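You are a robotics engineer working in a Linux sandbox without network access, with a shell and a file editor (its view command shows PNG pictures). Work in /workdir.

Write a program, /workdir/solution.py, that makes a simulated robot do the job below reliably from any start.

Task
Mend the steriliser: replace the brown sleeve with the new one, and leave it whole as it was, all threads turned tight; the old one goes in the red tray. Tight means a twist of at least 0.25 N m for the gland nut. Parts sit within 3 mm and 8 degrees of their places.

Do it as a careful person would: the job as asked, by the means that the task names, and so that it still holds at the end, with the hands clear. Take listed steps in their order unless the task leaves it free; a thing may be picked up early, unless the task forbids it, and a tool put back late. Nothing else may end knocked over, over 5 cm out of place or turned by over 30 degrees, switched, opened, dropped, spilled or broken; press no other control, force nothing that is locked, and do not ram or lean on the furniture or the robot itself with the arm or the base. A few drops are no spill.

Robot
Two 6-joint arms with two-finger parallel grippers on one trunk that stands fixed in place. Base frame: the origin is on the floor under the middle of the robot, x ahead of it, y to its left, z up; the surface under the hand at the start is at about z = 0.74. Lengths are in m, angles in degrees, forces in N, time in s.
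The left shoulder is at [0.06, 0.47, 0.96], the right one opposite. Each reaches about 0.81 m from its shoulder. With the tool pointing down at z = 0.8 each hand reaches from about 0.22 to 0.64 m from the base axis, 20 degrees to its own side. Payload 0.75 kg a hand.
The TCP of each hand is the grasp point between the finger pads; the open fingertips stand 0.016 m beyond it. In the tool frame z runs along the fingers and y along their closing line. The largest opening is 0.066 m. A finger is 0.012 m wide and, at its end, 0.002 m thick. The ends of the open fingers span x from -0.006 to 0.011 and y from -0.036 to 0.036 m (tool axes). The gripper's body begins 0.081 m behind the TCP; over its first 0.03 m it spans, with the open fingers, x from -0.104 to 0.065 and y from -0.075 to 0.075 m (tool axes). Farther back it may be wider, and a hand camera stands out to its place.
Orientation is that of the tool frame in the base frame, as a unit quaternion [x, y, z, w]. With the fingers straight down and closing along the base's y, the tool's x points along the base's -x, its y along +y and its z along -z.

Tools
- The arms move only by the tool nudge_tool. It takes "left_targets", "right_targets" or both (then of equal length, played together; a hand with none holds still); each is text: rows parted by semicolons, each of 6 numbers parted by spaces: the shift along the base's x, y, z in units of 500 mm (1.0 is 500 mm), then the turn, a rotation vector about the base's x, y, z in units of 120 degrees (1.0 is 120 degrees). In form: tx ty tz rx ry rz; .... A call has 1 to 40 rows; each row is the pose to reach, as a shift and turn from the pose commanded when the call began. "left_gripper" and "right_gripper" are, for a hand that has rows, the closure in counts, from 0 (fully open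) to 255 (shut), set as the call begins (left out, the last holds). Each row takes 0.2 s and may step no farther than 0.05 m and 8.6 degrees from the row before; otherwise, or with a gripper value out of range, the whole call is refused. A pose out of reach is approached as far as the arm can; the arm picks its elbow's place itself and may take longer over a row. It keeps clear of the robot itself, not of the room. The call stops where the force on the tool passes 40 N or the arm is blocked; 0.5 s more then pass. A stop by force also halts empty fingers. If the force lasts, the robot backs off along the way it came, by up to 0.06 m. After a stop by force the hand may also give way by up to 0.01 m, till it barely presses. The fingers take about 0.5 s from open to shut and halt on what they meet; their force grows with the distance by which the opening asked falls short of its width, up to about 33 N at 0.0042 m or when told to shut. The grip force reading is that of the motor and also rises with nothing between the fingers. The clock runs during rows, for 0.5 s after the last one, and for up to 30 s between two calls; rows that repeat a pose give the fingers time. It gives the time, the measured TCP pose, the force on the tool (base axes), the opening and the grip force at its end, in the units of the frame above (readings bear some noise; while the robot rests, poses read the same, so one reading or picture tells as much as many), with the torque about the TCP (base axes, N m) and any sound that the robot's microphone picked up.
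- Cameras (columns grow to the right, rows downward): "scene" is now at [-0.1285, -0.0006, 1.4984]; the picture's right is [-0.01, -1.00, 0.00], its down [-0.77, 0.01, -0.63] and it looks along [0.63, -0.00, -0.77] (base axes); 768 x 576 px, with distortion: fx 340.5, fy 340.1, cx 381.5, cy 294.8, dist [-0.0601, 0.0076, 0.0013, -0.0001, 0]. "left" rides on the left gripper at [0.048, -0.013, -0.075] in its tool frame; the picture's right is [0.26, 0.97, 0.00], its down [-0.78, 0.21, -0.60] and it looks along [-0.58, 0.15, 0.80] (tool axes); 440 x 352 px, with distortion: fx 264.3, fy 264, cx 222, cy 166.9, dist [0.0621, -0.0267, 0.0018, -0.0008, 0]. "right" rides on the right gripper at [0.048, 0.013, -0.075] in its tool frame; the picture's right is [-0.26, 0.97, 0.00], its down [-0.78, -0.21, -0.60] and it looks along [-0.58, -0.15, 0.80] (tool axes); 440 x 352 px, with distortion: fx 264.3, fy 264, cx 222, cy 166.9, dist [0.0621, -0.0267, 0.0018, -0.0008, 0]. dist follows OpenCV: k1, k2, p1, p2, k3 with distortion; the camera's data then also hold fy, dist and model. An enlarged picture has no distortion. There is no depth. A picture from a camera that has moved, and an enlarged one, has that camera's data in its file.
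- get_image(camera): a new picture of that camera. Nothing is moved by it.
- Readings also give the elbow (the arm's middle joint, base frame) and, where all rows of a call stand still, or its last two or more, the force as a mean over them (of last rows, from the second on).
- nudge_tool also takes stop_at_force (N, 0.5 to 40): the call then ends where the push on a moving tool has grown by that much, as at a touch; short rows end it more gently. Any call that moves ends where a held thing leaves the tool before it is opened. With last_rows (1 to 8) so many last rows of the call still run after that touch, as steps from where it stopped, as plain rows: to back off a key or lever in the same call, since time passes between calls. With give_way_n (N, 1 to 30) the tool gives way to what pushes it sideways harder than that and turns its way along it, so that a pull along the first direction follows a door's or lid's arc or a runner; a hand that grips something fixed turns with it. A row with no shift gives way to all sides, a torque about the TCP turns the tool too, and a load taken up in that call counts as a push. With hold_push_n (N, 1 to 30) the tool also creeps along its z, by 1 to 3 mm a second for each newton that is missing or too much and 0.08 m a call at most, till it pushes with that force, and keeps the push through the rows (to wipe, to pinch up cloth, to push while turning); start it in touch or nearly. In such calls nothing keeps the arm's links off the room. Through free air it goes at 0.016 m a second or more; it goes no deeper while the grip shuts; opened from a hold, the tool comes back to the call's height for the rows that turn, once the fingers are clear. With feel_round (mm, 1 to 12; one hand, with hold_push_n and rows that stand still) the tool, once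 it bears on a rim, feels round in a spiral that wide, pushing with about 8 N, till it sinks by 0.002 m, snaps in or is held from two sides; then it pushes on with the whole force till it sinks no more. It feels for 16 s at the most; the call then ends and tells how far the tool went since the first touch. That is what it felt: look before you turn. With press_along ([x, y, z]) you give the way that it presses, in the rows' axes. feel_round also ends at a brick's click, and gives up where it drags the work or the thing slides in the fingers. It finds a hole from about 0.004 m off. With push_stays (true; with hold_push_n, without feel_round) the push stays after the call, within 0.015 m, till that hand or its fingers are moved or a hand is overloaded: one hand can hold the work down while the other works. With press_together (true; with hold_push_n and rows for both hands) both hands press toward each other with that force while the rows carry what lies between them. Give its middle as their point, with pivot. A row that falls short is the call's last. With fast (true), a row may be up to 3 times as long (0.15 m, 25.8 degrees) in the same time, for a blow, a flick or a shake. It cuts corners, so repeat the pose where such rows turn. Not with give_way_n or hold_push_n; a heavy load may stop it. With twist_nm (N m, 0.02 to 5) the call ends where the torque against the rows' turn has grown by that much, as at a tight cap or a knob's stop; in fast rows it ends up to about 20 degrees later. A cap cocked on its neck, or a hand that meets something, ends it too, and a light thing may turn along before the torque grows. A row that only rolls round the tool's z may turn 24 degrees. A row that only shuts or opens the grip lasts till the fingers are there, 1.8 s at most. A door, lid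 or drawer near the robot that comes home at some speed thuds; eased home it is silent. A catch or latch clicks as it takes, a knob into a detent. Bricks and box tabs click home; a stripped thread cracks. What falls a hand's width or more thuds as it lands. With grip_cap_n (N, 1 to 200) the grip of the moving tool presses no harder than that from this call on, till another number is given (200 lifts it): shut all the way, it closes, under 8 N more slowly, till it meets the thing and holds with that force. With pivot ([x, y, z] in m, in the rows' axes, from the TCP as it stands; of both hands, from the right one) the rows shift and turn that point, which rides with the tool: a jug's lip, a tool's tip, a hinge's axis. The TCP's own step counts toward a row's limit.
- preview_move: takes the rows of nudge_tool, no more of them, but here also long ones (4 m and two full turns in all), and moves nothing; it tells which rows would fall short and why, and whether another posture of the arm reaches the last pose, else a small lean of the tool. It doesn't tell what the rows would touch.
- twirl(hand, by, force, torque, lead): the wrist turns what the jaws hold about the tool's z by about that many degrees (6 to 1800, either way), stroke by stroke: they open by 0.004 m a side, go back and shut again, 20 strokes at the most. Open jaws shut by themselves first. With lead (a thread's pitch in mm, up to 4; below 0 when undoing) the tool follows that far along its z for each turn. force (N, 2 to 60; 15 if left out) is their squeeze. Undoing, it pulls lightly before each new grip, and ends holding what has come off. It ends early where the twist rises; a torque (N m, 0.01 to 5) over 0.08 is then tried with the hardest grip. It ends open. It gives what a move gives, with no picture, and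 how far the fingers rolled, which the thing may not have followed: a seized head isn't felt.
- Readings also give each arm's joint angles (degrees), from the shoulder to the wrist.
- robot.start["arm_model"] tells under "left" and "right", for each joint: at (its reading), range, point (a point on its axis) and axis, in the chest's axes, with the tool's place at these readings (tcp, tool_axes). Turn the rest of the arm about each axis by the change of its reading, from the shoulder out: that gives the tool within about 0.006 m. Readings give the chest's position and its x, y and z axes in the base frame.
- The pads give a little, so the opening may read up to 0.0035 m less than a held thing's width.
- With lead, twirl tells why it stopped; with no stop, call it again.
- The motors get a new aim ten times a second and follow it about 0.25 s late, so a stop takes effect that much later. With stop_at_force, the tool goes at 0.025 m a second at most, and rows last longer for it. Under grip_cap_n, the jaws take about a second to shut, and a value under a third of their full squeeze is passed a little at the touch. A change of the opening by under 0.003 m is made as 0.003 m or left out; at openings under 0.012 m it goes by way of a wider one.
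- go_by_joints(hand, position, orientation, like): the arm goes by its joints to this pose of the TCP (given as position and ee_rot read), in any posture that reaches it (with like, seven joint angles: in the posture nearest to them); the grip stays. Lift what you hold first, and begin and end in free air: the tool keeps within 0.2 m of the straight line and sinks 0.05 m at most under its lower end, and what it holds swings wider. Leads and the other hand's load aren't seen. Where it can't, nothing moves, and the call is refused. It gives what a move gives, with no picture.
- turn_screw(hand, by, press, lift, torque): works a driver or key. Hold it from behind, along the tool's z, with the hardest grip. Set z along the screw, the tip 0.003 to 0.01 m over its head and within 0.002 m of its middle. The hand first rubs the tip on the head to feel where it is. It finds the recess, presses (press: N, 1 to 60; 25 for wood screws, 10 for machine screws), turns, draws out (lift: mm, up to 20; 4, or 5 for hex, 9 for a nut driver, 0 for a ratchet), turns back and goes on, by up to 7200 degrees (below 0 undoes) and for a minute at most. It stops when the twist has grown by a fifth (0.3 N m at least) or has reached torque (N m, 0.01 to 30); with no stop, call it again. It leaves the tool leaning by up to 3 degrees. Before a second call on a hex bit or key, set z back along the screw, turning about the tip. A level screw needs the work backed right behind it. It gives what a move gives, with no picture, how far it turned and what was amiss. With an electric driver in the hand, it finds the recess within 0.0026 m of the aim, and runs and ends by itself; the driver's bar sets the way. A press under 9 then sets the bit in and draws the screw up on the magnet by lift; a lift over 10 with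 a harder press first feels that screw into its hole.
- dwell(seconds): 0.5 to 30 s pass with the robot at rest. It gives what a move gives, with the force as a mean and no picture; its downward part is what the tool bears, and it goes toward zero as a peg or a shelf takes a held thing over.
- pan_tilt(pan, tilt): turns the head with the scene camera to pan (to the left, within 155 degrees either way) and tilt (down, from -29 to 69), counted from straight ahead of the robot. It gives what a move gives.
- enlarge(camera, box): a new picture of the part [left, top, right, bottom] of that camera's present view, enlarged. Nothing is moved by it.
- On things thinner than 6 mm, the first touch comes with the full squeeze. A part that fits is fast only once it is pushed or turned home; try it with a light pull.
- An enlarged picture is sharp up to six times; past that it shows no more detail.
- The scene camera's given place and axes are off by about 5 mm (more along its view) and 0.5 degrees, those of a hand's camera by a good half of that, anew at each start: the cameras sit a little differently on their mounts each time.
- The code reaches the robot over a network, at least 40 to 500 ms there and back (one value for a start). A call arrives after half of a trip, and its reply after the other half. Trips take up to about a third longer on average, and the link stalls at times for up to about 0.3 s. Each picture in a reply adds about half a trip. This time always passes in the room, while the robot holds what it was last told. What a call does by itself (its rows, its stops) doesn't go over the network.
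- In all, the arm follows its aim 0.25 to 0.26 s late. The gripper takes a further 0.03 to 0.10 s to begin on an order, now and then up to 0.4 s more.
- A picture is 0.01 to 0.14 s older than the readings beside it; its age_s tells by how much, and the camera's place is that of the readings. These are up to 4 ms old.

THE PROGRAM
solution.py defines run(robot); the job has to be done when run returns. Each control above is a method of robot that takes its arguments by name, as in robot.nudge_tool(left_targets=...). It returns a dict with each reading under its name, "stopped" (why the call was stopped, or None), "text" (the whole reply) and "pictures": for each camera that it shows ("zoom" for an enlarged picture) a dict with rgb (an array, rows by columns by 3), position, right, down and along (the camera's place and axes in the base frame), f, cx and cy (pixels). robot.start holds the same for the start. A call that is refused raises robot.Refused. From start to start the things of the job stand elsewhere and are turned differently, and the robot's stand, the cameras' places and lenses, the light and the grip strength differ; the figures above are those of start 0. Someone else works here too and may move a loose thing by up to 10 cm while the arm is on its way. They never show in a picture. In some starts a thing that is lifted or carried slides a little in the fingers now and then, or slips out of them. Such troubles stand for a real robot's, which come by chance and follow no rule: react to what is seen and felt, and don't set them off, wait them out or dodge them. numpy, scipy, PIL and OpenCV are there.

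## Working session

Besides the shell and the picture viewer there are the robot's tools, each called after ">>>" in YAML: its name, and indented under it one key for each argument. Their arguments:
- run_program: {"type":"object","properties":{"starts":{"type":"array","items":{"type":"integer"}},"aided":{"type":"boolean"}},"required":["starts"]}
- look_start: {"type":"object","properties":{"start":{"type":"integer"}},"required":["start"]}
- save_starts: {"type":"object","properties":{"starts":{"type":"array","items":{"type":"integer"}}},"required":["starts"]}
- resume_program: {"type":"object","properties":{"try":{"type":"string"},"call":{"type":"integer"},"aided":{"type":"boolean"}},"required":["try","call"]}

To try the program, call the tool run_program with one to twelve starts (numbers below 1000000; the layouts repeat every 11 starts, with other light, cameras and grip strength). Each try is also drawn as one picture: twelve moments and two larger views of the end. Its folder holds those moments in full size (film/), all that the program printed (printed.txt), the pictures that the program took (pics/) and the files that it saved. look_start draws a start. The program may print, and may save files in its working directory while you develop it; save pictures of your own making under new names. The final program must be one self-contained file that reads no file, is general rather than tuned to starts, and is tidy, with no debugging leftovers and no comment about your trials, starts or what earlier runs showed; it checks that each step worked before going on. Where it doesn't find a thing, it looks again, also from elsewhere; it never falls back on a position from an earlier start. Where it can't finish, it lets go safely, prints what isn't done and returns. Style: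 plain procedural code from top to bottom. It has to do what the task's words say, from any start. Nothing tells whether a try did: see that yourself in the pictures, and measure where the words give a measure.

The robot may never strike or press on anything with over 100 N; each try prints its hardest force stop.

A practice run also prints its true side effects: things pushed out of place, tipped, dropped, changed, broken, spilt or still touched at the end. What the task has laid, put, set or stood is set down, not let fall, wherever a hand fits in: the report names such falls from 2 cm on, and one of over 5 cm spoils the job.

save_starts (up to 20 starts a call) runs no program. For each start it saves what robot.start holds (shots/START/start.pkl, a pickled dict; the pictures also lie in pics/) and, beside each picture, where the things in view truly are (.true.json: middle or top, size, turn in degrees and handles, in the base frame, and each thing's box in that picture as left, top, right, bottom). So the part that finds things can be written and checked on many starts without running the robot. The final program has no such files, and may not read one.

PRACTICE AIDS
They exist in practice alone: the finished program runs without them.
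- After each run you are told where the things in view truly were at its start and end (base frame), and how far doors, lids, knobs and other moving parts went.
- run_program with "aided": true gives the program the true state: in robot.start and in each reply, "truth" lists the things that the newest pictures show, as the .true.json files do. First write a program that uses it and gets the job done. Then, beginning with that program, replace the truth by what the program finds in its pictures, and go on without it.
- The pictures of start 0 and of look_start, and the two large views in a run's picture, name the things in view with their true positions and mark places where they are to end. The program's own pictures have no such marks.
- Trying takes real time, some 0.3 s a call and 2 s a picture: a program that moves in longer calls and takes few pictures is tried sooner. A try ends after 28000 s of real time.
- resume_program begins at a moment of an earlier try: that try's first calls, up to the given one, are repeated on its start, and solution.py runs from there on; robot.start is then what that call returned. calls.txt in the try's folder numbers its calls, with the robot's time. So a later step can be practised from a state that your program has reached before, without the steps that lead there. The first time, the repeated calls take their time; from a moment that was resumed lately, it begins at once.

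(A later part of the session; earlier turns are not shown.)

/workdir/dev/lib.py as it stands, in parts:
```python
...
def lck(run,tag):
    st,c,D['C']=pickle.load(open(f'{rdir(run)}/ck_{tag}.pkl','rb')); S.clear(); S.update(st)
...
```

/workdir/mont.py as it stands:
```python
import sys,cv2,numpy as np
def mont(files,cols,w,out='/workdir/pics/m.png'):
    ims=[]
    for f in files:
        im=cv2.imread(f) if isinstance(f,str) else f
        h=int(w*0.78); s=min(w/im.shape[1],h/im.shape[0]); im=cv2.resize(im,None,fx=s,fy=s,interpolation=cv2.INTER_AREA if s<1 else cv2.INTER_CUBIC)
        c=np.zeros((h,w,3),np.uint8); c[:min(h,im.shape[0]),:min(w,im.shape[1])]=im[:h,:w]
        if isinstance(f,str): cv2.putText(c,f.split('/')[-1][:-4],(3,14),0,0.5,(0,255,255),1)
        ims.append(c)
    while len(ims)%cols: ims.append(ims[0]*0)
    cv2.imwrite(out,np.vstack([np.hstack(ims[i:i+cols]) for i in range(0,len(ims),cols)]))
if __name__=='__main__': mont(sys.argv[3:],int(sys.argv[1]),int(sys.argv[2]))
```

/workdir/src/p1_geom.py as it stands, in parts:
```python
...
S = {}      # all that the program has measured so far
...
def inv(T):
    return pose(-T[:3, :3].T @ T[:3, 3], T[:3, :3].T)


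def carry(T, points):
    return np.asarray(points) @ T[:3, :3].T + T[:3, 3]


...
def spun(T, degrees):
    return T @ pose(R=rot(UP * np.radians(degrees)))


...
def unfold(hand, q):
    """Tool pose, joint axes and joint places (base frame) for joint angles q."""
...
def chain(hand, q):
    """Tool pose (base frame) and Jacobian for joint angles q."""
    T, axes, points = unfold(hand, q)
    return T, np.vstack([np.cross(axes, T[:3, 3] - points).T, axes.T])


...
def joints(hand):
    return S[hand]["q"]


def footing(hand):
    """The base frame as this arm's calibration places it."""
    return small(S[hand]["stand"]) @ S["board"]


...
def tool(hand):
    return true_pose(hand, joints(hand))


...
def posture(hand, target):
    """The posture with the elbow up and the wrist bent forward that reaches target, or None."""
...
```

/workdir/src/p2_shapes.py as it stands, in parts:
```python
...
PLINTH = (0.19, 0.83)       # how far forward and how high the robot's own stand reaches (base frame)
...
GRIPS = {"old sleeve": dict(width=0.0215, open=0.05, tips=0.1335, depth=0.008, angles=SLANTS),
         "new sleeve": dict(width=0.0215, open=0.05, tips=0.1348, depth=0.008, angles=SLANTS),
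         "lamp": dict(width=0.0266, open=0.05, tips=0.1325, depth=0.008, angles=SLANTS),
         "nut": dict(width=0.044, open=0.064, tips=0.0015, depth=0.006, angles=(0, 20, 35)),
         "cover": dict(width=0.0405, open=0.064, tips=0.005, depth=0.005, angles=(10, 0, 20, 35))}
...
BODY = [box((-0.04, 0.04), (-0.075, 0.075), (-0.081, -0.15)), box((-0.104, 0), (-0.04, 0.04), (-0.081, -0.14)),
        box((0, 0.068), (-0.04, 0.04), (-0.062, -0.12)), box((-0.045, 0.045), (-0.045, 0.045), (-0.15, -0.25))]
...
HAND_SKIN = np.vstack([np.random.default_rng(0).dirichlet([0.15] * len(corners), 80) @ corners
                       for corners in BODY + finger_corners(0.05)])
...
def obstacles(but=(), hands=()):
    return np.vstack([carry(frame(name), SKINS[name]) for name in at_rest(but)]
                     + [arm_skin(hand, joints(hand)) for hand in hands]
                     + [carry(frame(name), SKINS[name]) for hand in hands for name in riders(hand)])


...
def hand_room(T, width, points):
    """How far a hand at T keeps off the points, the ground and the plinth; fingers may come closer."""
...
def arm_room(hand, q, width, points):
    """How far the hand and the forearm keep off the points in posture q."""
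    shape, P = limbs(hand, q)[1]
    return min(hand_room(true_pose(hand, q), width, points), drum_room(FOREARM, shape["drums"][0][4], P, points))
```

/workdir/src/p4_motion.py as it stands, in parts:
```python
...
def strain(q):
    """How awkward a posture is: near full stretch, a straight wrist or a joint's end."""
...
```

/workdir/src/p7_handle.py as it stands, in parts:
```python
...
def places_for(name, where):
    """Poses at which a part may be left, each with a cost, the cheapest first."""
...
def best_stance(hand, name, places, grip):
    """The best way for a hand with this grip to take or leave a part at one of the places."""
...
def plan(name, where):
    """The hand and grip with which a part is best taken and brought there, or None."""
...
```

```bash
cd /workdir && cat src/p3_vision.py src/dbg.py build.py dev/lib.py dev/t17.py lg.sh; ls runs/033_start65 | head -50
```

```text
# -------------------------------------------------------------------- vision

def make_view(picture, camera):
    """A picture with its lens, its true pose and what of the robot may block it."""
    read = pose(picture["position"], squared_up(np.array([picture[k] for k in ("right", "down", "along")]).T))
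    view = dict(camera=camera, rgb=picture["rgb"], read=read,
                focal=np.array([picture["f"], picture.get("fy", picture["f"])]),
                centre=np.array([picture["cx"], picture["cy"]]) - 0.5,
                dist=np.array(picture.get("dist", np.zeros(5)), float), screens=screens(camera))
    view["smooth"] = cv2.GaussianBlur(16 * np.sqrt(view["rgb"].astype(np.float32) + 4), (0, 0), 0.9)
    if camera == "scene":
        view["pose"] = S["board"] @ read @ S["head"]
    else:
        view["joints"] = joints(camera)
        view["eye"] = inv(S[camera]["read"]) @ read
        view["pose"] = tool(camera) @ view["eye"] @ small(S[camera]["mount"])
    keep(view)  #dbg
    return view


def picture(camera):
    reply = S["robot"].get_image(camera=camera)
    told(reply)  #dbg
    view = make_view(reply["pictures"][camera], camera)
    S["lens", camera] = view
    return view


def lens_now(camera):
    """The camera's whole field of view from where it is now."""
    lens = dict(S["lens", camera])
    if camera != "scene":
        lens["pose"] = tool(camera) @ lens["eye"] @ small(S[camera]["mount"])
    return lens


def head_blocked(points, solids):
    """The share of the points that the solids hide from the scene camera."""
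    return float(blocked(points, S["lens", "scene"]["pose"][:3, 3], solids).mean())


def close_up(camera, points, margin=0.02):
    """An enlarged picture that shows the given points."""
    lens = lens_now(camera)
    points = np.atleast_2d(points)
    pixels = project(lens, points)
    size = np.array(lens["rgb"].shape[1::-1])
    spare = margin * lens["focal"][0] / norm(points.mean(0) - lens["pose"][:3, 3])
    share = np.clip(((np.ptp(pixels, axis=0) + 2 * spare) / size).max(), 1 / 6, 0.95)
    half = share * size / 2
    middle = np.clip((pixels.min(0) + pixels.max(0)) / 2, half, size - half)
    reply = S["robot"].enlarge(camera=camera, box=[int(v) for v in np.r_[middle - half, middle + half]])
    told(reply)  #dbg
    return make_view(reply["pictures"]["zoom"], camera)


def to_pixels(view, local):
    depth = np.maximum(local[..., 2], 1e-3)
    x, y = local[..., 0] / depth, local[..., 1] / depth
    k1, k2, p1, p2, _ = view["dist"]
    r2 = np.minimum(x * x + y * y, 2.5)
    gain = 1 + k1 * r2 + k2 * r2 * r2
    bent = np.stack([x * gain + 2 * p1 * x * y + p2 * (r2 + 2 * x * x),
                     y * gain + 2 * p2 * x * y + p1 * (r2 + 2 * y * y)], -1)
    return view["centre"] + view["focal"] * bent


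def project(view, points):
    return to_pixels(view, carry(inv(view["pose"]), points))


def at_height(view, pixels, height):
    """The points at this height that the pixels show."""
    K = np.array([[view["focal"][0], 0, view["centre"][0]], [0, view["focal"][1], view["centre"][1]], [0, 0, 1]])
    xy = cv2.undistortPoints(np.array(pixels, float).reshape(-1, 1, 2), K, view["dist"])[:, 0]
    rays, eye = np.c_[xy, np.ones(len(xy))] @ view["pose"][:3, :3].T, view["pose"][:3, 3]
    points = eye + rays * ((height - eye[2]) / np.minimum(rays[:, 2], -0.01))[:, None]
    return points.reshape(np.shape(pixels)[:-1] + (3,))


def inside(view, pixels, border=3):
    return (pixels > border).all(-1) & (pixels < np.array(view["rgb"].shape[1::-1]) - 1 - border).all(-1)


def visible_edges(view, things, T, blockers):
    """Edge points of things (shape, pose) under the common pose T that this view shows."""
    eye = view["pose"][:3, 3]
    scale = view["focal"][0] / norm(eye - (T @ things[0][1])[:3, 3])
    things = [(shape, T @ P) for shape, P in things]
    points, tangents = [], []
    for i, (shape, P) in enumerate(things):
        p, t = edges(shape, carry(inv(P), eye), max(5 / scale, 0.0008))
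        p, t = carry(P, p), t @ P[:3, :3].T
        seen = inside(view, project(view, p)) & ~blocked(p, eye, things[:i] + things[i + 1:] + blockers + view["screens"])
        points.append(p[seen])
        tangents.append(t[seen])
    points, tangents = np.vstack(points), np.vstack(tangents)
    pixels = project(view, points)
    along = unit(project(view, points + 2e-4 * tangents) - pixels)
    return points, pixels, np.c_[along[:, 1], -along[:, 0]], scale


def nearest_edges(view, pixels, normals, reach):
    """How far along each normal the likeliest edge lies, and how clear it is."""
    steps = np.arange(-np.ceil(2 * reach) - 1, np.ceil(2 * reach) + 2) / 2
    total = 0
    for side in (-2, 0, 2):
        at = (pixels + side * normals[:, ::-1] * (-1, 1))[:, None] + steps[None, :, None] * normals[:, None]
        total = total + cv2.remap(view["smooth"], at.astype(np.float32), None, cv2.INTER_LINEAR,
                                  borderMode=cv2.BORDER_REPLICATE)
    slope = np.sqrt((((total[:, 2:] - total[:, :-2]) / 3) ** 2).mean(2))
    peaks = np.where((slope[:, 1:-1] >= slope[:, :-2]) & (slope[:, 1:-1] >= slope[:, 2:]), slope[:, 1:-1], 0)
    steps = steps[2:-2]
    best = np.argmax(np.sqrt(peaks) * np.exp(-(steps / reach) ** 2), 1)
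    rows = np.arange(len(best))
    a, b, c = (slope[rows, best + k] for k in range(3))
    fine = np.clip(0.5 * (a - c) / np.minimum(a - 2 * b + c, -1e-6), -1, 1)
    return steps[best] + fine / 2, np.clip((peaks[rows, best] - 0.8) / 3, 0, 1)


def fit(things, views, T, prior, reaches, blockers=()):
    """Move pose T till the things' edges lie on those in the views.

    prior(T) gives residuals for what else is known; reaches are the search
    widths in metres. Returns the pose and the share of edges that were found;
    each view keeps under "found" how clearly it shows each of its edge points.
    """
    for reach in reaches:
        matches = []
        for view in views:
            view["found"] = np.zeros(0)
            points, pixels, normals, scale = visible_edges(view, things, T, list(blockers))
            if len(points) > 5:
                width = float(np.clip(reach * scale, 2.5, 40))
                shift, weight = nearest_edges(view, pixels, normals, width)
                matches.append((view, carry(inv(T), points), pixels + shift[:, None] * normals,
                                normals, weight, max(width / 5, 0.6), max(1.0, 0.0004 * scale)))
        if not matches:
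            return T, 0.0

        def misses(P):
            return [((project(m[0], carry(P, m[1])) - m[2]) * m[3]).sum(1) for m in matches]

        def residuals(x):
            P = T @ small(x)
            parts = [m[4] * np.sign(r) * np.sqrt(np.log1p((r / m[5]) ** 2)) for m, r in zip(matches, misses(P))]
            return np.concatenate(parts + [prior(P)])

        T = T @ small(least_squares(residuals, np.zeros(6), x_scale=[1e-3] * 3 + [1e-2] * 3, max_nfev=15).x)
        for m, r in zip(matches, misses(T)):
            m[0]["found"] = (np.abs(r) < m[6]) * m[4]
    drawn(things, views, T, blockers, 0)  #dbg
    return T, float(np.concatenate([view["found"] for view in views]).mean())


def near(P, shift, degrees, about=None):
    """A prior: the pose lies about so far from P, counted in the frame about."""
    about = pose(P[:3, 3]) if about is None else about
    spread = np.r_[np.broadcast_to(shift, 3), np.radians(np.broadcast_to(degrees, 3))]
    before, after = inv(about), inv(P) @ about
    return lambda T: gap(np.eye(4), before @ T @ after) / spread


def edge_maps(view, blur):
    """Edge strength in eight directions, above that of the surroundings."""
    dx, dy = (cv2.Sobel(view["smooth"], -1, a, b) / 8 for a, b in ((1, 0), (0, 1)))
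    maps = []
    for angle in np.arange(8) * np.pi / 8:
        strength = np.minimum(np.sqrt(((dx * np.cos(angle) + dy * np.sin(angle)) ** 2).mean(2)), 6).astype(np.float32)
        maps.append(cv2.GaussianBlur(strength, (0, 0), blur) - cv2.GaussianBlur(strength, (0, 0), 5 * blur))
    return np.array(maps)


def edge_scores(view, maps, pixels, normals):
    bins = np.round(np.arctan2(normals[..., 1], normals[..., 0]) * 8 / np.pi).astype(int) % 8
    ok = inside(view, pixels)
    at = np.round(pixels * ok[..., None]).astype(int)
    return maps[bins, at[..., 1], at[..., 0]] * ok


def blobs(view, colour):
    """Middles and areas of the red or blue patches in a view, largest first."""
    rgb = cv2.GaussianBlur(view["rgb"], (0, 0), 1.0).astype(float)
    cast = np.median(rgb.reshape(-1, 3), axis=0) + 1
    r, g, b = np.moveaxis(rgb * cast.mean() / cast, -1, 0)
    mask = (r > 1.9 * np.maximum(g, b) + 8) if colour == "red" else (b > 1.6 * r + 8) & (b > 1.15 * g)
    _, _, stats, middles = cv2.connectedComponentsWithStats(mask.astype(np.uint8))
    order = 1 + np.argsort(-stats[1:, 4])
    return [(middles[i], stats[i, 4]) for i in order if stats[i, 4] > 8]


# ---- development hooks
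import pickle, base64, zlib
np.set_printoptions(suppress=True, precision=2, linewidth=200)
D = dict(n=0, calls=0, views=[], out=None, truth=None, fits=0)
def say(*a):
    if D['out'] is None: D['out'] = open('out.txt', 'w')
    print(*[round(x, 4) if isinstance(x, float) else x for x in a], file=D['out'], flush=True)
def told(reply):
    D['calls'] += 1
    if reply.get('truth'): D['truth'] = reply['truth']
def acted(control, args, r):
    told(r)
    h = args.get('hand') or ('left' if 'left_targets' in args else 'right' if 'right_targets' in args else None)
    ex = [l[:330] for l in r['text'].split('\n') if l and not l.startswith(('left_', 'right_', 'chest', 'head pan', 'time:', 'left joints', 'right joints', 'truth'))]
    o = {k: v for k, v in args.items() if not k.endswith('_targets') and k not in ('hand', 'position', 'orientation', 'like')}
    if h: say('  #%d t%.0f %s %s' % (D['calls'], r['time'], control[:6], h[0]), o or '', 'p', (tool(h)[:3, 3] * 1000).round(1), 'F', r[h + '_ft_force'], 'Tz', r[h + '_torque'][2], 'o', r[h + '_opening'], r[h + '_grip_force'], *ex)
    else: say('  #%d t%.0f %s' % (D['calls'], r['time'], control), o, *ex)
def keep(view):
    view['id'] = D['calls']; view['truth'] = D['truth']
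    pickle.dump({k: v for k, v in view.items() if k != 'smooth'}, open('v%03d.pkl' % view['id'], 'wb'))
def overlay(things, view, T, blockers, k=2):
    im = cv2.resize(view['rgb'][..., ::-1], None, fx=k, fy=k, interpolation=cv2.INTER_CUBIC)
    for u in visible_edges(view, things, T, list(blockers))[1]:
        cv2.circle(im, tuple(np.round((u * k + (k - 1) / 2) * 8).astype(int)), 9, (0, 255, 0), -1, cv2.LINE_AA, 3)
    return im
def drawn(things, views, T, blockers, share):
    D['last'] = (things, views, T, blockers)
    if D.get('draw', True):
        for v in views:
            D['fits'] += 1
            cv2.imwrite('f%03d_%03d.jpg' % (v['id'], D['fits']), overlay(things, v, T, blockers), [1, 85])
def truth(*names):
    for t in D['truth'] or []:
        if t['name'] in names or not names and not any(w in t['name'] for w in ('box', 'sample', 'leaflet', 'board', 'scrap', 'tray')):
            say('      TRUE', t['name'], (np.array(t['centre']) - D.get('C', 0)) * 1000, t['size'], 'yaw', t['yaw'], 'tilt', t['tilt'], t['foot_top_z'])
def checkpoint(tag):
    st = {k: ({a: b for a, b in v.items() if a != 'smooth'} if isinstance(k, tuple) else v) for k, v in S.items() if k != 'robot'}; st['reading'] = {k: v for k, v in S['reading'].items() if k not in ('pictures', 'truth', 'arm_model')}
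    pickle.dump((st, D['calls'], D.get('C', 0)), open('ck_%s.pkl' % tag, 'wb')); say('CHECKPOINT', tag, D['calls'])
def restore(robot, blob):
    st, D['calls'], D['C'] = pickle.loads(zlib.decompress(base64.b64decode(blob)))
    S.clear(); S.update(st); S.update(robot=robot); take_reading(robot.start if 'left_position' in robot.start else st['reading'])
    for k in S:
        if isinstance(k, tuple) and k[0] == 'lens': S[k]['rgb'] = np.zeros(S[k]['rgb'], np.uint8)
def true_origin(robot):
    for t in robot.start.get('truth') or []:
        if t['name'] == 'lamp chamber': D['C'] = np.r_[t['centre'][:2], 0.75]
TN={'chamber':'lamp chamber','nut':'gland nut','lamp':'lamp tube','cover':'lamp cover','old sleeve':'brown sleeve','new sleeve':'new sleeve','tray':'red tray'}
def err(name,T):
    for t in D['truth'] or []:
        if t['name']==TN[name]:
            h={'chamber':.0725,'tray':.015}.get(name,SIZES[name][1]/2)
            return 'ERR %s tilt %.1f/%s'%(((carry(T,(0,0,h))-(np.array(t['centre'])-D.get('C',0)))*1000).round(1),tilt(T),t.get('tilt'))
    return ''
import sys,glob,pickle,zlib,base64,re
# build.py [main.py [checkpoint.pkl]] | build.py final
parts=''.join(open(f).read() for f in sorted(glob.glob('/workdir/src/p[0-9]*.py')))
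if sys.argv[1]=='final':
    out=''.join(l for l in parts.splitlines(True) if '#dbg' not in l)
else:
    out=parts+open('/workdir/src/dbg.py').read()
    if len(sys.argv)>2:
        st,calls,C=pickle.load(open(sys.argv[2],'rb'))
        for k in st:
            if isinstance(k,tuple) and k[0]=='lens' and hasattr(st[k]['rgb'],'shape'): st[k]['rgb']=st[k]['rgb'].shape
        out+='\nBLOB=%r\n'%base64.b64encode(zlib.compress(pickle.dumps((st,calls,C)))).decode(); print('resume at call',calls)
    out+='\n'+open(sys.argv[1]).read()
open('/workdir/solution.py','w').write(out); compile(out,'s','exec')
import glob,sys
exec(''.join(open(f).read() for f in sorted(glob.glob('/workdir/src/p[0-9]*.py')))+open('/workdir/src/dbg.py').read())
sys.path.insert(0,'/workdir')
from mont import mont
D['out']=sys.stdout; D['draw']=False
def keep(view): view['id']=0
def rdir(run): return sorted(glob.glob(f'/workdir/runs/{run}*'))[-1]
def lv(run,i):
    v=pickle.load(open(f'{rdir(run)}/v{i:03d}.pkl','rb')); v['smooth']=cv2.GaussianBlur(16*np.sqrt(v['rgb'].astype(np.float32)+4),(0,0),0.9); v.setdefault('screens',v.get('hands')); return v
def lck(run,tag):
    st,c,D['C']=pickle.load(open(f'{rdir(run)}/ck_{tag}.pkl','rb')); S.clear(); S.update(st)
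def lstart(s):
    st=pickle.load(open(f'/workdir/shots/{s}/start.pkl','rb')); S.clear(); S.update(reading=st,whole=True,head=np.eye(4),board=pose((0,0,-BOARD_HEIGHT))); read_arm_models(st); return st
exec(open('/workdir/dev/lib.py').read())
import glob,os
for s,name,where in ((46,'old sleeve','tray'),(52,'nut','aside'),(53,'nut','aside')):
    run='032_start%d'%s
    tag=sorted(os.path.basename(f)[3:-4] for f in glob.glob(rdir(run)+'/ck_t*.pkl'))[0]
    lck(run,tag); hand=parent_of(name); grip=inv(S['things'][name][1])
    print(s,tag,hand,'grip p',grip[:3,3]*1000,'z',grip[:3,2],'tips',carry(grip,np.vstack(finger_corners(.044)))[:,2].min()*1000)
    pts=obstacles(but=[name])
    for c,place in places_for(name,where)[:3]:
        rows=[]
        for turn in range(0,360,10):
            T=spun(place,turn)@grip; q=posture(hand,T)
            if strain(q)<np.inf and abs(T[2,1])<.5 and T[2,2]<.1: rows.append((turn,round(strain(q),1),round(hand_room(T,GRIPS[name]['open'],pts)*1000,1),round(arm_room(hand,q,GRIPS[name]['open'],pts)*1000,1),round(T[0,2],2)))
        print('  ',c,place[:3,3]*1000,rows[:8])
# lg.sh RUN FROM_PATTERN N [width]
r=$(ls -d /workdir/runs/$1* | tail -1); sed -n "/$2/,\$p" $r/out.txt | grep -v "^settle\|^plan\|^ \[" | sed "s/'grip_cap_n': 200//; s/nudge_ //; s/_gripper//" | head -${3:-60} | cut -c1-${4:-190}
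calls.txt
ck_cover_aside.pkl
ck_end.pkl
ck_lamp_aside.pkl
ck_nut_aside.pkl
ck_oldsleeve_tray.pkl
ck_t232.pkl
ck_t243.pkl
ck_t254.pkl
ck_t265.pkl
ck_t276.pkl
ck_t288.pkl
ck_t299.pkl
ck_t310.pkl
ck_t321.pkl
ck_t332.pkl
film
film.png
out.txt
pics
printed.txt
solution.py
v006.pkl
v008.pkl
v009.pkl
v010.pkl
v012.pkl
v014.pkl
v016.pkl
v018.pkl
v020.pkl
v022.pkl
v024.pkl
v026.pkl
v029.pkl
v031.pkl
v033.pkl
v035.pkl
v037.pkl
v039.pkl
v041.pkl
v043.pkl
v046.pkl
v047.pkl
v049.pkl
v050.pkl
v052.pkl
v053.pkl
v054.pkl
v055.pkl
```

```bash
cd /workdir && cat dev/m23.py; grep -n "plan old\|TROUBLE\|out of reach" runs/033_start65/out.txt | cut -c1-420 | head -30; sed -n '/CHECKPOINT nut_aside/,/CHECKPOINT t232/p' runs/033_start65/out.txt | grep -v "^settle\|^ \[" | cut -c1-330 | tail -42
```

```text
run_=run; bring_=bring; get_ready_=get_ready
def bring(name,where):
    checkpoint('%s_%s'%(name.replace(' ',''),where)); say('=====',name,where); bring_(name,where)
def run(robot):
    true_origin(robot); D['draw']=False
    run_(robot); checkpoint('end')
337:plan old sleeve tray right 50 180 11.9842 2.1215 [ 46.99  35.27  53.14  33.16  54.99 125.93]
338:plan old sleeve tray right 60 0 8.4328 2.2811 [ 45.43  31.71  64.96  49.78  45.25 -69.98]
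358:  #231 t446 nudge_ r  p [-103.5 -193.1   44.5] F [-1.1, -3.2, 1.7] Tz -0.09 o 0.0216 33.2 right hand out of reach, approached as far as the arm can: row 3 (row 3: the arm would meet the robot's body; short by 0.004 m and 0.0 degrees)
360:TROUBLE the right hand met something
369:  #242 t455 nudge_ r  p [-104.  -190.8   43.6] F [-1.3, -3.7, 0.4] Tz 0.06 o 0.0216 33.1 right hand out of reach, approached as far as the arm can: row 3 (row 3: the arm would meet the robot's body; short by 0.005 m and 1.0 degrees)
371:TROUBLE the right hand met something
380:  #253 t465 nudge_ r  p [-103.6 -190.    44.4] F [-1.6, -2.8, 1.7] Tz -0.04 o 0.0216 32.3 right hand out of reach, approached as far as the arm can: row 3 (row 3: the arm would meet the robot's body; short by 0.004 m and 1.0 degrees)
382:TROUBLE the right hand met something
391:  #264 t475 nudge_ r  p [-104.8 -189.5   43.7] F [0.6, 1.7, 1.1] Tz -0.02 o 0.0216 33.0 right hand out of reach, approached as far as the arm can: row 2 (row 2: the arm would meet the robot's body; short by 0.005 m and 1.0 degrees)
393:TROUBLE the right hand met something
402:  #275 t484 nudge_ r  p [-105.6 -188.8   43.3] F [0.6, 0.6, -0.1] Tz -0.05 o 0.0216 33.0 right hand out of reach, approached as far as the arm can: row 2 (row 2: the arm would meet the robot's body; short by 0.008 m and 1.0 degrees)
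404:TROUBLE the right hand met something
415:  #287 t495 nudge_ r  p [-104.  -192.    49.3] F [0.5, 0.9, 0.9] Tz -0.1 o 0.0216 33.3 right hand out of reach, approached as far as the arm can: row 3 (row 3: the arm would meet the robot's body; short by 0.009 m and 0.0 degrees)
417:TROUBLE the right hand met something
426:  #298 t505 nudge_ r  p [-103.  -193.5   48.2] F [0.4, 1.4, 1.1] Tz -0.09 o 0.0216 32.7 right hand out of reach, approached as far as the arm can: row 2 (row 2: the arm would meet the robot's body; short by 0.004 m and 0.0 degrees)
428:TROUBLE the right hand met something
437:  #309 t514 nudge_ r  p [-101.9 -193.1   45.2] F [-1.0, -3.0, 1.0] Tz -0.08 o 0.0216 32.9 right hand out of reach, approached as far as the arm can: row 3 (row 3: the arm would meet the robot's body; short by 0.006 m and 0.0 degrees)
439:TROUBLE the right hand met something
448:  #320 t523 nudge_ r  p [-101.1 -191.5   45.6] F [-1.3, -2.6, 1.3] Tz -0.03 o 0.0216 32.8 right hand out of reach, approached as far as the arm can: row 2 (row 2: the arm would meet the robot's body; short by 0.004 m and 0.0 degrees)
450:TROUBLE the right hand met something
459:  #331 t533 nudge_ r  p [-101.3 -191.2   45.6] F [1.3, -1.3, 1.5] Tz -0.04 o 0.0216 32.4 right hand out of reach, approached as far as the arm can: row 2 (row 2: the arm would meet the robot's body; short by 0.005 m and 0.0 degrees)
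461:TROUBLE the right hand met something
confirm new sleeve 0.7923 0.8477
match lamp [(205, 139, 0.79)] 0.79 moved [0.03 0.03 0.12 0.05 0.   0.  ] 
confirm lamp 0.7888 0.9695
match nut [(206, 190, 0.47)] 0.47 moved [-0.39 -0.54 -0.26  0.    0.02 -0.25] 
confirm nut 0.4744 1.0
match cover [(207, 134, 0.69)] 0.69 moved [ 0.01 -0.02  0.11 -0.01  0.07 -0.  ] 
confirm cover 0.6858 1.0
CHECKPOINT oldsleeve_tray 207
===== old sleeve tray
match chamber [(208, 572, 0.64)] 0.64 moved [ 0.01 -0.04  0.   -0.    0.    0.08] 
match tray [(209, 182, 0.53)] 0.53 moved [-0.   -0.    0.01 -0.   -0.   -0.02] 
match old sleeve [(210, 105, 0.82)] 0.82 moved [-0.12  0.03 -0.65 -0.04  0.12 -0.  ] 
match new sleeve [(211, 245, 0.79)] 0.79 moved [ 0.1   0.14 -0.22  0.11 -0.06  0.  ] 
confirm new sleeve 0.7858 0.853
match lamp [(212, 139, 0.78)] 0.78 moved [-0.01  0.06  0.12  0.05 -0.    0.  ] 
confirm lamp 0.7774 0.9713
match nut [(213, 190, 0.46)] 0.46 moved [-0.    0.01 -0.26  0.    0.02 -0.26] 
confirm nut 0.4639 1.0
match cover [(214, 134, 0.72)] 0.72 moved [-0.01 -0.    0.1  -0.01  0.07  0.  ] 
confirm cover 0.7173 1.0
plan old sleeve tray right 50 180 11.9842 2.1215 [ 46.99  35.27  53.14  33.16  54.99 125.93]
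plan old sleeve tray right 60 0 8.4328 2.2811 [ 45.43  31.71  64.96  49.78  45.25 -69.98]
  #215 t410 nudge_ r {'right_gripper': 61, 'grip_cap_n': 200} p [-186.6 -508.3  351.2] F [0.3, -1.0, 0.2] Tz 0.01 o 0.05 0.2
travel right 1 0.0225 21
  #216 t415 nudge_ r  p [ -0.8 -65.8 182.6] F [-3.9, -3.1, 0.9] Tz -0.01 o 0.05 0.0
match chamber [(217, 275, 0.64)] 0.64 moved [ 0.43 -0.21  0.47 -0.01 -0.01  0.  ] 
  #218 t418 nudge_ r  p [ -1.6 -32.7 174.9] F [1.7, 0.8, 0.8] Tz 0.11 o 0.05 0.0
match chamber [(219, 220, 0.63)] 0.63 moved [ 0.56 -0.43  1.08 -0.02  0.    0.  ] 
  #220 t421 nudge_ r  p [ -2.3 -11.5 167.2] F [-3.1, -3.9, -0.7] Tz 0.09 o 0.05 0.1
  #221 t423 nudge_ r  p [ -1.9 -12.6 163.8] F [-0.3, 0.7, -0.2] Tz 0.05 o 0.05 0.1
  #222 t424 nudge_ r  p [ -0.9 -12.  165.4] F [-2.8, -1.8, 0.2] Tz -0.11 o 0.05 0.0
  #223 t427 nudge_ r {'right_gripper': 255, 'grip_cap_n': 200} p [ -1.3 -11.3 167.7] F [-1.6, -1.0, 0.1] Tz -0.04 o 0.0216 32.6
  #224 t432 nudge_ r  p [ -0.7  -9.9 299.9] F [-1.7, -2.3, -2.8] Tz -0.08 o 0.0216 32.8
match old sleeve [(225, 195, 0.73), (226, 75, 0.79)] 0.75 moved [ 0.54 -0.71  1.07  0.2   0.1  -0.  ] 
travel right 9 0.0039 23
  #227 t442 nudge_ r  p [-104.9 -195.2   55.3] F [1.0, 1.9, -1.0] Tz -0.08 o 0.0216 32.7
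match tray [(228, 55, 0.87)] 0.87 moved [ 0.88  1.13  0.   -0.   -0.   -0.34] 
match old sleeve [(229, 33, 0.79), (230, 75, 0.64)] 0.69 moved [ 0.59  2.65 -0.39  0.06 -0.35  1.57] 
  #231 t446 nudge_ r  p [-103.5 -193.1   44.5] F [-1.1, -3.2, 1.7] Tz -0.09 o 0.0216 33.2 right hand out of reach, approached as far as the arm can: row 3 (row 3: the arm would meet the robot's body; short by 0.004 m and 0.0 degrees)
  #232 t447 go_by_ r  p [-104.1 -193.1   44. ] F [-0.3, 1.1, -0.8] Tz -0.09 o 0.0216 32.5
TROUBLE the right hand met something
CHECKPOINT t232 232
```

View /workdir/runs/033_start65/film.png

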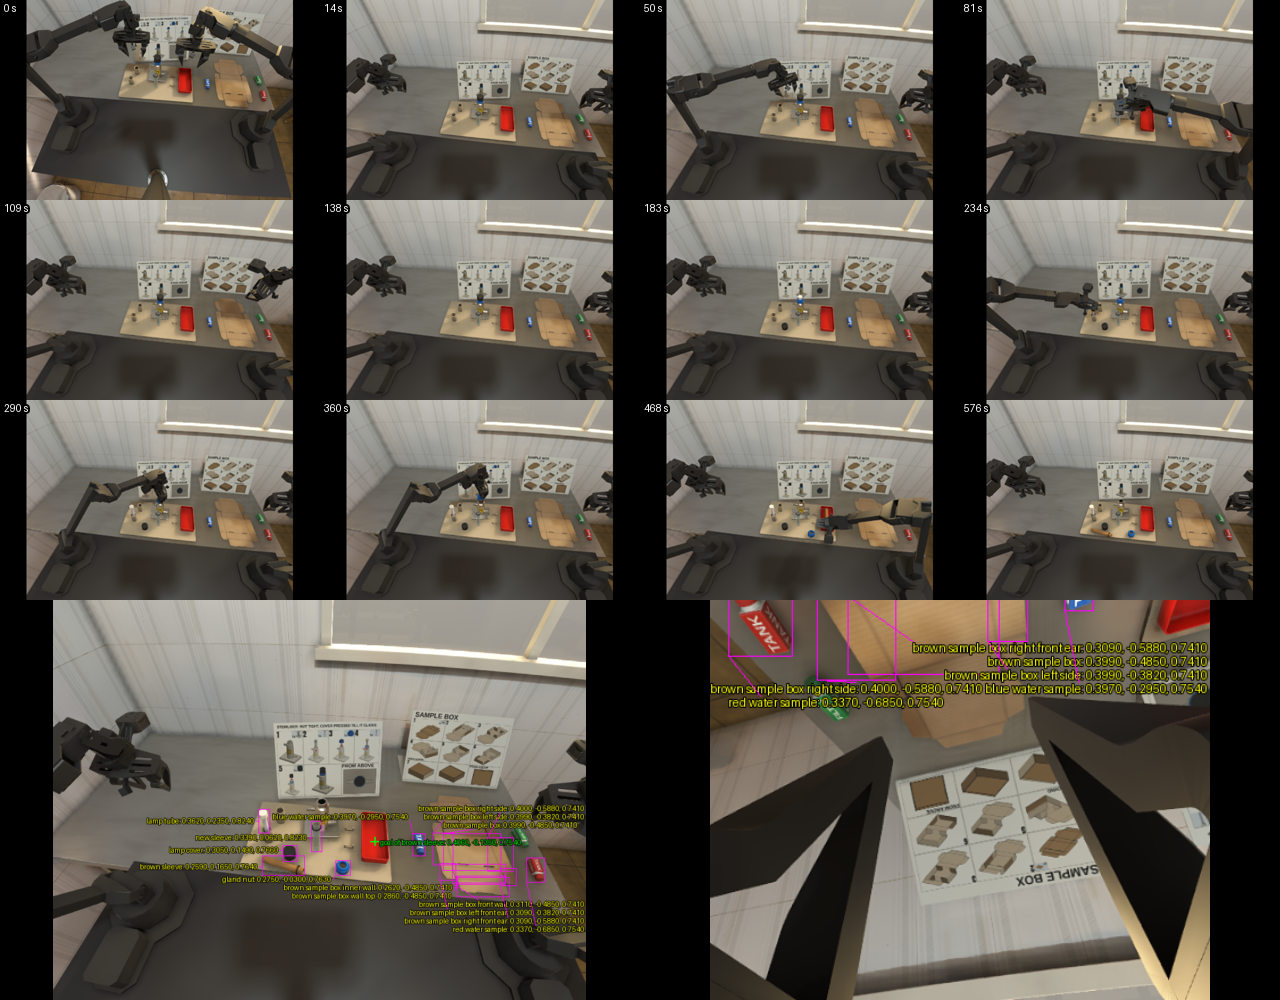

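```bash
cd /workdir && cat > dev/t22.py <<'E'
exec(open('/workdir/dev/lib.py').read())
lck('033_start65','t232')
hand='right'; q=joints(hand); T=tool(hand); B=inv(S['board'])
print('q',np.degrees(q)); print('tool axes base\n',(B@T))
for i,c in enumerate(BODY):
    p=carry(B@T,c); print(i,'min x',p[:,0].min(),'min z',p[:,2].min(), 'room',(p[:,::2]-PLINTH).max(1).min()); print(p[np.argsort(p[:,2])[:4]]*1000)
print(carry(B@footing(hand),unfold(hand,q+S[hand]['offsets'])[2])*1000)
Tr=S[hand]['read']; print('read',Tr)
for i,c in enumerate(BODY):
    p=carry(Tr,c); print(i,'min x',p[:,0].min(),'min z',p[:,2].min(), 'room',(p[:,::2]-PLINTH).max(1).min())
print(np.degrees(S[hand]['offsets']))
# all stances for this grip
name='old sleeve'; grip=inv(S['things'][name][1]); pts=obstacles(but=[name])
for c,place in places_for(name,'tray'):
    for turn in range(0,360,10):
        T=spun(place,turn)@grip; q=posture(hand,T)
        if q is not None and abs(T[2,1])<.5 and T[2,2]<.1: print(place[:3,3]*1000,turn,round(strain(q),1),round(hand_room(T,GRIPS[name]['open'],pts)*1000,1),round(arm_room(hand,q,GRIPS[name]['open'],pts)*1000,1),T[:3,2],T[:3,0],np.degrees(q))
E
python3 dev/t22.py; for r in runs/033_*; do echo $r $(grep "plan old sleeve tray" $r/out.txt | tail -1 | cut -c1-100); done; sed -n '/CHECKPOINT t332/,$p' runs/033_start65/out.txt | grep -v "^settle\|^ \[" | cut -c1-250 | tail -22
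```

```text
q [ 64.22  28.55 111.47 -48.89  35.19 -81.47]
tool axes base
 [[ 0.89 -0.02  0.46  0.35]
 [-0.01 -1.   -0.01 -0.13]
 [ 0.46 -0.   -0.89  0.79]
 [ 0.    0.    0.    1.  ]]
0 min x 0.2409836536602733 min z 0.8477577118054973 room 0.07901858432792752
[[ 272.73 -199.66  847.76]
 [ 275.03  -49.68  847.99]
 [ 343.75 -200.8   884.57]
 [ 346.05  -50.82  884.8 ]]
1 min x 0.18930671032848925 min z 0.8183623166936287 room 0.02645377767411608
[[ 216.45 -163.75  818.36]
 [ 217.68  -83.76  818.49]
 [ 308.78 -165.23  866.22]
 [ 310.    -85.24  866.34]]
2 min x 0.29083246932531487 min z 0.8493492014324094 room 0.10083246932531487
[[ 317.52 -165.34  849.35]
 [ 318.75  -85.35  849.47]
 [ 377.88 -166.32  880.64]
 [ 379.11  -86.33  880.76]]
3 min x 0.19099268291921015 min z 0.9067644014396132 room 0.07676440143961327
[[ 237.   -169.2   906.76]
 [ 238.38  -79.21  906.9 ]
 [ 316.9  -170.49  948.18]
 [ 318.28  -80.5   948.32]]
[[  82.52 -470.34  914.77]
 [  82.68 -470.47  962.87]
 [ 169.32 -298.63 1200.59]
 [ 226.22 -182.6  1047.98]
 [ 254.66 -124.57  971.73]
 [ 302.95 -125.11  878.72]]
read [[ 0.87  0.09  0.49  0.33]
 [ 0.09 -1.    0.02 -0.12]
 [ 0.49  0.02 -0.87  0.79]
 [ 0.    0.    0.    1.  ]]
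0 min x 0.2125599582486008 min z 0.8404448827541526 room 0.056546497021613545
1 min x 0.16510844925945256 min z 0.8097242212104306 room 0.004169402703043196
2 min x 0.2650160922849893 min z 0.8444207497255565 room 0.07501609228498929
3 min x 0.16158212968128566 min z 0.8986988464376339 room 0.06869884643763391
[-1.05 -0.73  0.52  3.93  1.18  1.87]
[-102.91 -193.47   15.38] 20 0.1 3.4 3.4 [-0.47  0.31 -0.83] [-0.88 -0.15  0.44] [29.66 64.49 44.89 25.55 87.19 17.22]
[-102.91 -193.47   15.38] 30 0.1 3.5 3.5 [-0.47  0.44 -0.76] [-0.88 -0.23  0.41] [27.13 62.45 51.91 33.45 82.48  6.94]
[  43.09 -193.33   15.38] 0 0.7 12.4 12.4 [ 0.46 -0.01 -0.89] [ 0.89 -0.02  0.46] [ 64.44  31.16 111.34 -51.71  33.91 -77.6 ]
[  43.09 -193.33   15.38] 10 0.5 9.3 9.3 [ 0.46 -0.16 -0.87] [0.89 0.06 0.46] [ 66.37  35.02 104.21 -46.62  45.68 -86.24]
[  43.09 -193.33   15.38] 20 0.6 3.4 3.4 [ 0.47 -0.31 -0.83] [0.88 0.15 0.44] [ 68.03  39.71  96.74 -44.47  57.18 -92.58]
[  43.09 -193.33   15.38] 30 0.6 -1.1 -1.1 [ 0.47 -0.44 -0.76] [0.88 0.23 0.41] [ 69.41  45.03  89.03 -43.97  68.29 -98.05]
[  43.09 -193.33   15.38] 330 inf -2.6 -2.6 [ 0.47  0.42 -0.78] [ 0.88 -0.27  0.39] [  57.04   26.93  129.26 -151.15   15.7    29.51]
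[  43.09 -193.33   15.38] 340 inf 5.3 5.3 [ 0.47  0.29 -0.84] [ 0.88 -0.19  0.43] [ 59.73  26.85 124.05 -96.98  13.65 -26.77]
[  43.09 -193.33   15.38] 350 2.3 11.3 11.3 [ 0.46  0.14 -0.87] [ 0.89 -0.11  0.45] [ 62.22  28.35 118.01 -63.81  22.38 -62.48]
runs/033_start55 plan old sleeve tray right 75 0 8.9623 3.7795 [ 29.6 21.99 90.28 89.95 57.14 -106.86]
runs/033_start56 plan old sleeve tray right 75 0 8.8011 3.5357 [ 49.62 34.36 69.11 79.45 43.63 -93.62]
runs/033_start57 plan old sleeve tray right 75 0 8.032 3.0041 [ 48.81 49.66 41.93 71.05 41.26 -80.82]
runs/033_start58 plan old sleeve tray right 75 0 8.6037 3.5896 [ 38.54 36.12 66.34 83.42 55.31 -95.21]
runs/033_start59 plan old sleeve tray right 75 0 8.4093 3.4483 [ 41.81 33.61 71.28 81.94 49.17 -94.7 ]
runs/033_start60 plan old sleeve tray right 75 0 9.0385 3.8257 [ 40.04 22.15 90.37 85.8 52.5 -105.34]
runs/033_start61 plan old sleeve tray right 75 0 8.0756 2.9644 [ 41.03 53.31 33.87 68.97 52.58 -73.32]
runs/033_start62 plan old sleeve tray right 75 0 8.1834 3.2367 [ 43.97 42.07 56.53 79.38 48.16 -86.52]
runs/033_start63 plan old sleeve tray right 75 0 8.8436 3.6617 [ 31.05 21.37 91.75 87.25 55.4 -105.72]
runs/033_start64 plan old sleeve tray right 90 180 9.4228 3.7233 [ 38.52 23.59 98.61 115.04 57.79 49.63]
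runs/033_start65 plan old sleeve tray right 60 0 8.4328 2.2811 [ 45.43 31.71 64.96 49.78 45.25 -69.98]
CHECKPOINT t332 332
  #333 t535 go_by_ l  p [-187.   374.4  353.5] F [0.9, 0.2, -0.7] Tz -0.03 o 0.0644 0.0
match old sleeve [(334, 34, 1.0), (335, 73, 0.73)] 0.82 moved [-0.19 -0.29 -0.27  0.    0.05 -0.01] 
travel right 36 -0.0004 44
  #336 t551 nudge_ r  p [-151.3  169.7  405.2] F [-0.5, -7.4, -0.6] Tz -0.17 o 0.0216 33.0
  #337 t554 nudge_ r  p [-159.5  171.7  173.5] F [0.6, 4.1, -1.1] Tz -0.11 o 0.0216 33.0
match old sleeve [(338, 0, 0.0), (339, 72, 0.8)] 0.8 moved [-0.61  0.63 -0.62  0.34  0.63 -0.  ] 
  #340 t557 nudge_ r  p [-168.3  175.9  159.5] F [-1.5, -8.2, -0.1] Tz 0.04 o 0.0216 32.3
  #341 t559 nudge_ r  p [-164.5  175.6  160.6] F [0.3, 5.3, -0.1] Tz -0.13 o 0.0216 32.8
  #342 t561 nudge_ r  p [-163.5  174.7  150.4] F [0.7, 2.3, 0.4] Tz -0.12 o 0.0216 32.1
lower 1.4271
  #343 t562 nudge_ r  p [-163.   174.2  147.8] F [-0.7, -0.2, 2.2] Tz -0.12 o 0.0216 32.5
  #344 t564 nudge_ r  p [-163.   174.4  147.9] F [0.4, 3.5, -0.9] Tz -0.07 o 0.0216 32.6
  #345 t565 nudge_ r {'right_gripper': 61, 'grip_cap_n': 200} p [-162.8  174.4  148. ] F [-0.7, -1.5, 0.1] Tz 0.07 o 0.0504 0.1 heard: thud
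  #346 t568 nudge_ r  p [-196.9  134.7  170.8] F [0.4, 7.0, -1.4] Tz -0.12 o 0.0504 0.1
travel right 1 0.019 24
  #347 t576 nudge_ r  p [-184.2 -508.9  356.5] F [2.0, 0.6, 0.8] Tz 0.07 o 0.0504 0.0
CHECKPOINT end 347
```

```bash
cd /workdir && cat /tmp/ed.py; cat > dev/t23.py <<'E'
exec(open('/workdir/dev/lib.py').read())
import glob,os,time
def say(*a): pass
def prm(hand,q):
    T=chain(hand,q)[0]
    return (carry(T,np.vstack(BODY))[:,::2]-PLINTH).max(1).min(), (carry(T,HAND_SKIN)[:,::2]-PLINTH).max(1).min()
for r in sorted(glob.glob('/workdir/runs/%s*'%sys.argv[1])):
    run=os.path.basename(r)
    for tag,name,where in (('oldsleeve_tray','old sleeve','tray'),('newsleeve_chamber','new sleeve','chamber'),('nut_aside','nut','aside'),('cover_aside','cover','aside')):
        if not os.path.exists(r+'/ck_%s.pkl'%tag): continue
        lck(run,tag); S.setdefault('tried',[]); t=time.time(); st=plan(name,where)
        if st is None: print(run,name,None); continue
        h=st['hand']; e=best_stance(h,name,places_for(name,where),st['grip'])
        out=[]
        for s in (st,e):
            T=s['place']@s['grip']; q=posture(h,T); out+=[round(s['cost'],1),(np.array(prm(h,q))*1000).round(),(T[:3,3]*1000).round()]
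        print(run[-2:],name,h,round(np.degrees(np.arccos(-st['grip'][2,2]))),*out,'%.1fs'%(time.time()-t))
E
python3 dev/t23.py 033
```

```text
def sub(f,a,b,n=1):
    f='/workdir/src/'+f
    s=open(f).read(); assert s.count(a)>=1,(f,a); 
    if n==1: assert s.count(a)==1,(f,a,s.count(a))
    open(f,'w').write(s.replace(a,b))
55 old sleeve right 90 2.3 [217. 219.] [  39. -192.   28.] 1.5 [213. 215.] [  36. -195.   28.] 0.6s
55 new sleeve right 40 0.3 [151. 151.] [-15. 145. 151.] 1.0 [140. 138.] [ -4.  -1. 170.] 1.3s
55 nut right 0 0.8 [171. 171.] [  0.  -0. 154.] 1.2 [23. 27.] [-160.   90.   18.] 1.2s
55 cover right 10 0.7 [169. 169.] [ -1.  -1. 176.] 0.1 [39. 39.] [-130.   -1.   22.] 1.6s
56 old sleeve right 90 2.7 [164. 164.] [  39. -199.   29.] 1.7 [160. 161.] [  37. -196.   29.] 0.5s
56 new sleeve left 75 0.2 [260. 261.] [212.  46.  99.] 5.5 [64. 65.] [ -8.  -5. 164.] 1.4s
56 nut left 0 0.2 [140. 142.] [ -0.  -0. 155.] 3.6 [103. 106.] [-20. 300.   8.] 0.6s
56 cover left 0 0.7 [161. 150.] [  0.   0. 175.] 3.7 [25. 27.] [-100.   90.   21.] 5.1s
57 old sleeve right 90 2.5 [81. 81.] [ -94. -197.   28.] 1.7 [79. 79.] [ -96. -194.   28.] 1.1s
57 new sleeve left 30 0.2 [218. 222.] [ 99. 109. 151.] 0.7 [143. 159.] [ -2.   2. 171.] 1.9s
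57 nut left 0 0.2 [171. 180.] [ -0.  -0. 154.] 1.9 [22. 22.] [-160.   90.   18.] 1.1s
57 cover left 10 0.7 [163. 169.] [ -1.   1. 176.] 0.4 [44. 48.] [-130.    1.   22.] 1.6s
58 old sleeve right 90 4.0 [52. 55.] [ -95. -200.   28.] 1.6 [213. 214.] [  36. -194.   28.] 0.9s
58 new sleeve left 30 0.6 [117. 112.] [-33. 115. 151.] 0.5 [142. 156.] [ -3.   3. 171.] 2.2s
58 nut left 0 0.3 [166. 184.] [  0.   0. 154.] 2.3 [20. 21.] [-160.   90.   18.] 1.5s
58 cover left 10 0.7 [162. 169.] [ -1.   1. 176.] 0.0 [27. 42.] [-131.    1.   22.] 1.5s
59 old sleeve right 90 3.0 [51. 52.] [ -94. -191.   28.] 1.6 [210. 212.] [  38. -193.   28.] 0.7s
59 new sleeve left 30 0.7 [120. 113.] [-28. 155. 152.] 0.5 [138. 154.] [ -2.   2. 171.] 2.2s
59 nut left 0 0.3 [161. 177.] [  0.  -0. 154.] 2.9 [26. 32.] [-130.   90.   18.] 0.8s
59 cover left 10 0.7 [163. 170.] [ -1.   1. 176.] 0.1 [37. 41.] [-130.    1.   22.] 1.4s
60 old sleeve right 90 2.4 [163. 163.] [  35. -198.   27.] 1.6 [163. 163.] [  35. -195.   28.] 0.8s
60 new sleeve left 30 0.7 [114. 124.] [ -2. 179. 151.] 0.5 [109. 118.] [ -4.   4. 171.] 2.4s
60 nut left 0 1.0 [130. 134.] [ -0.   0. 154.] 3.5 [96. 98.] [-20. 300.   8.] 1.5s
60 cover right 10 0.8 [142. 141.] [ -0.  -1. 176.] 2.4 [26. 28.] [-129.   60.   22.] 7.8s
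61 old sleeve right 90 2.2 [136. 138.] [ -96. -195.   28.] 1.7 [136. 138.] [ -96. -194.   28.] 1.1s
61 new sleeve left 30 0.1 [206. 210.] [ 39. 103. 151.] 0.6 [179. 182.] [ -4.   3. 171.] 1.6s
61 nut left 0 1.1 [220. 225.] [ -0.   0. 154.] 1.0 [60. 66.] [-160.   90.   18.] 1.3s
61 cover left 10 0.7 [207. 210.] [ -1.   1. 176.] 0.0 [47. 56.] [-161.    1.   22.] 1.2s
62 old sleeve right 90 4.1 [52. 56.] [ -96. -188.   28.] 1.7 [215. 217.] [  37. -194.   28.] 1.0s
62 new sleeve left 40 0.4 [213. 218.] [ 98.  -7. 151.] 1.3 [137. 153.] [ -4.   5. 170.] 1.4s
62 nut left 0 0.2 [163. 180.] [ -0.  -0. 154.] 1.9 [16. 18.] [-160.   90.   18.] 1.1s
62 cover left 10 0.7 [165. 174.] [ -1.   1. 176.] 0.2 [33. 42.] [-130.    1.   22.] 1.4s
63 old sleeve right 90 2.8 [206. 208.] [  35. -199.   28.] 1.6 [207. 209.] [  36. -195.   29.] 0.7s
63 new sleeve left 40 1.2 [168. 165.] [ 16. 247. 151.] 0.7 [143. 144.] [ -4.   3. 170.] 1.5s
63 nut right 0 1.3 [164. 164.] [ -0.   0. 154.] 4.1 [36. 44.] [-130.   90.   18.] 1.9s
63 cover right 10 0.7 [164. 164.] [ -1.  -1. 176.] 0.1 [39. 39.] [-130.   -1.   22.] 1.7s
64 old sleeve right 90 3.9 [29. 30.] [ -96. -197.   28.] 1.6 [163. 164.] [  38. -194.   28.] 0.4s
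64 new sleeve left 30 0.0 [86. 71.] [-88. -42. 152.] 0.5 [125. 127.] [ -1.   3. 171.] 2.1s
64 nut left 0 0.6 [135. 140.] [  0.   0. 154.] 3.2 [101. 106.] [-20. 300.   8.] 1.4s
64 cover left 10 0.7 [142. 140.] [ -1.   1. 176.] 3.3 [27. 28.] [-129.   60.   22.] 8.1s
65 old sleeve right 60 2.2 [153. 156.] [ -2. -11. 166.] 4.7 [ 3. -3.] [-103. -193.   27.] 3.9s
65 nut left 0 0.7 [171. 190.] [  0.   0. 154.] 2.1 [21. 21.] [-160.  -90.   18.] 0.9s
65 cover left 10 0.7 [166. 173.] [ -1.   1. 176.] 1.6 [13. 12.] [-161.   90.   22.] 4.6s
```

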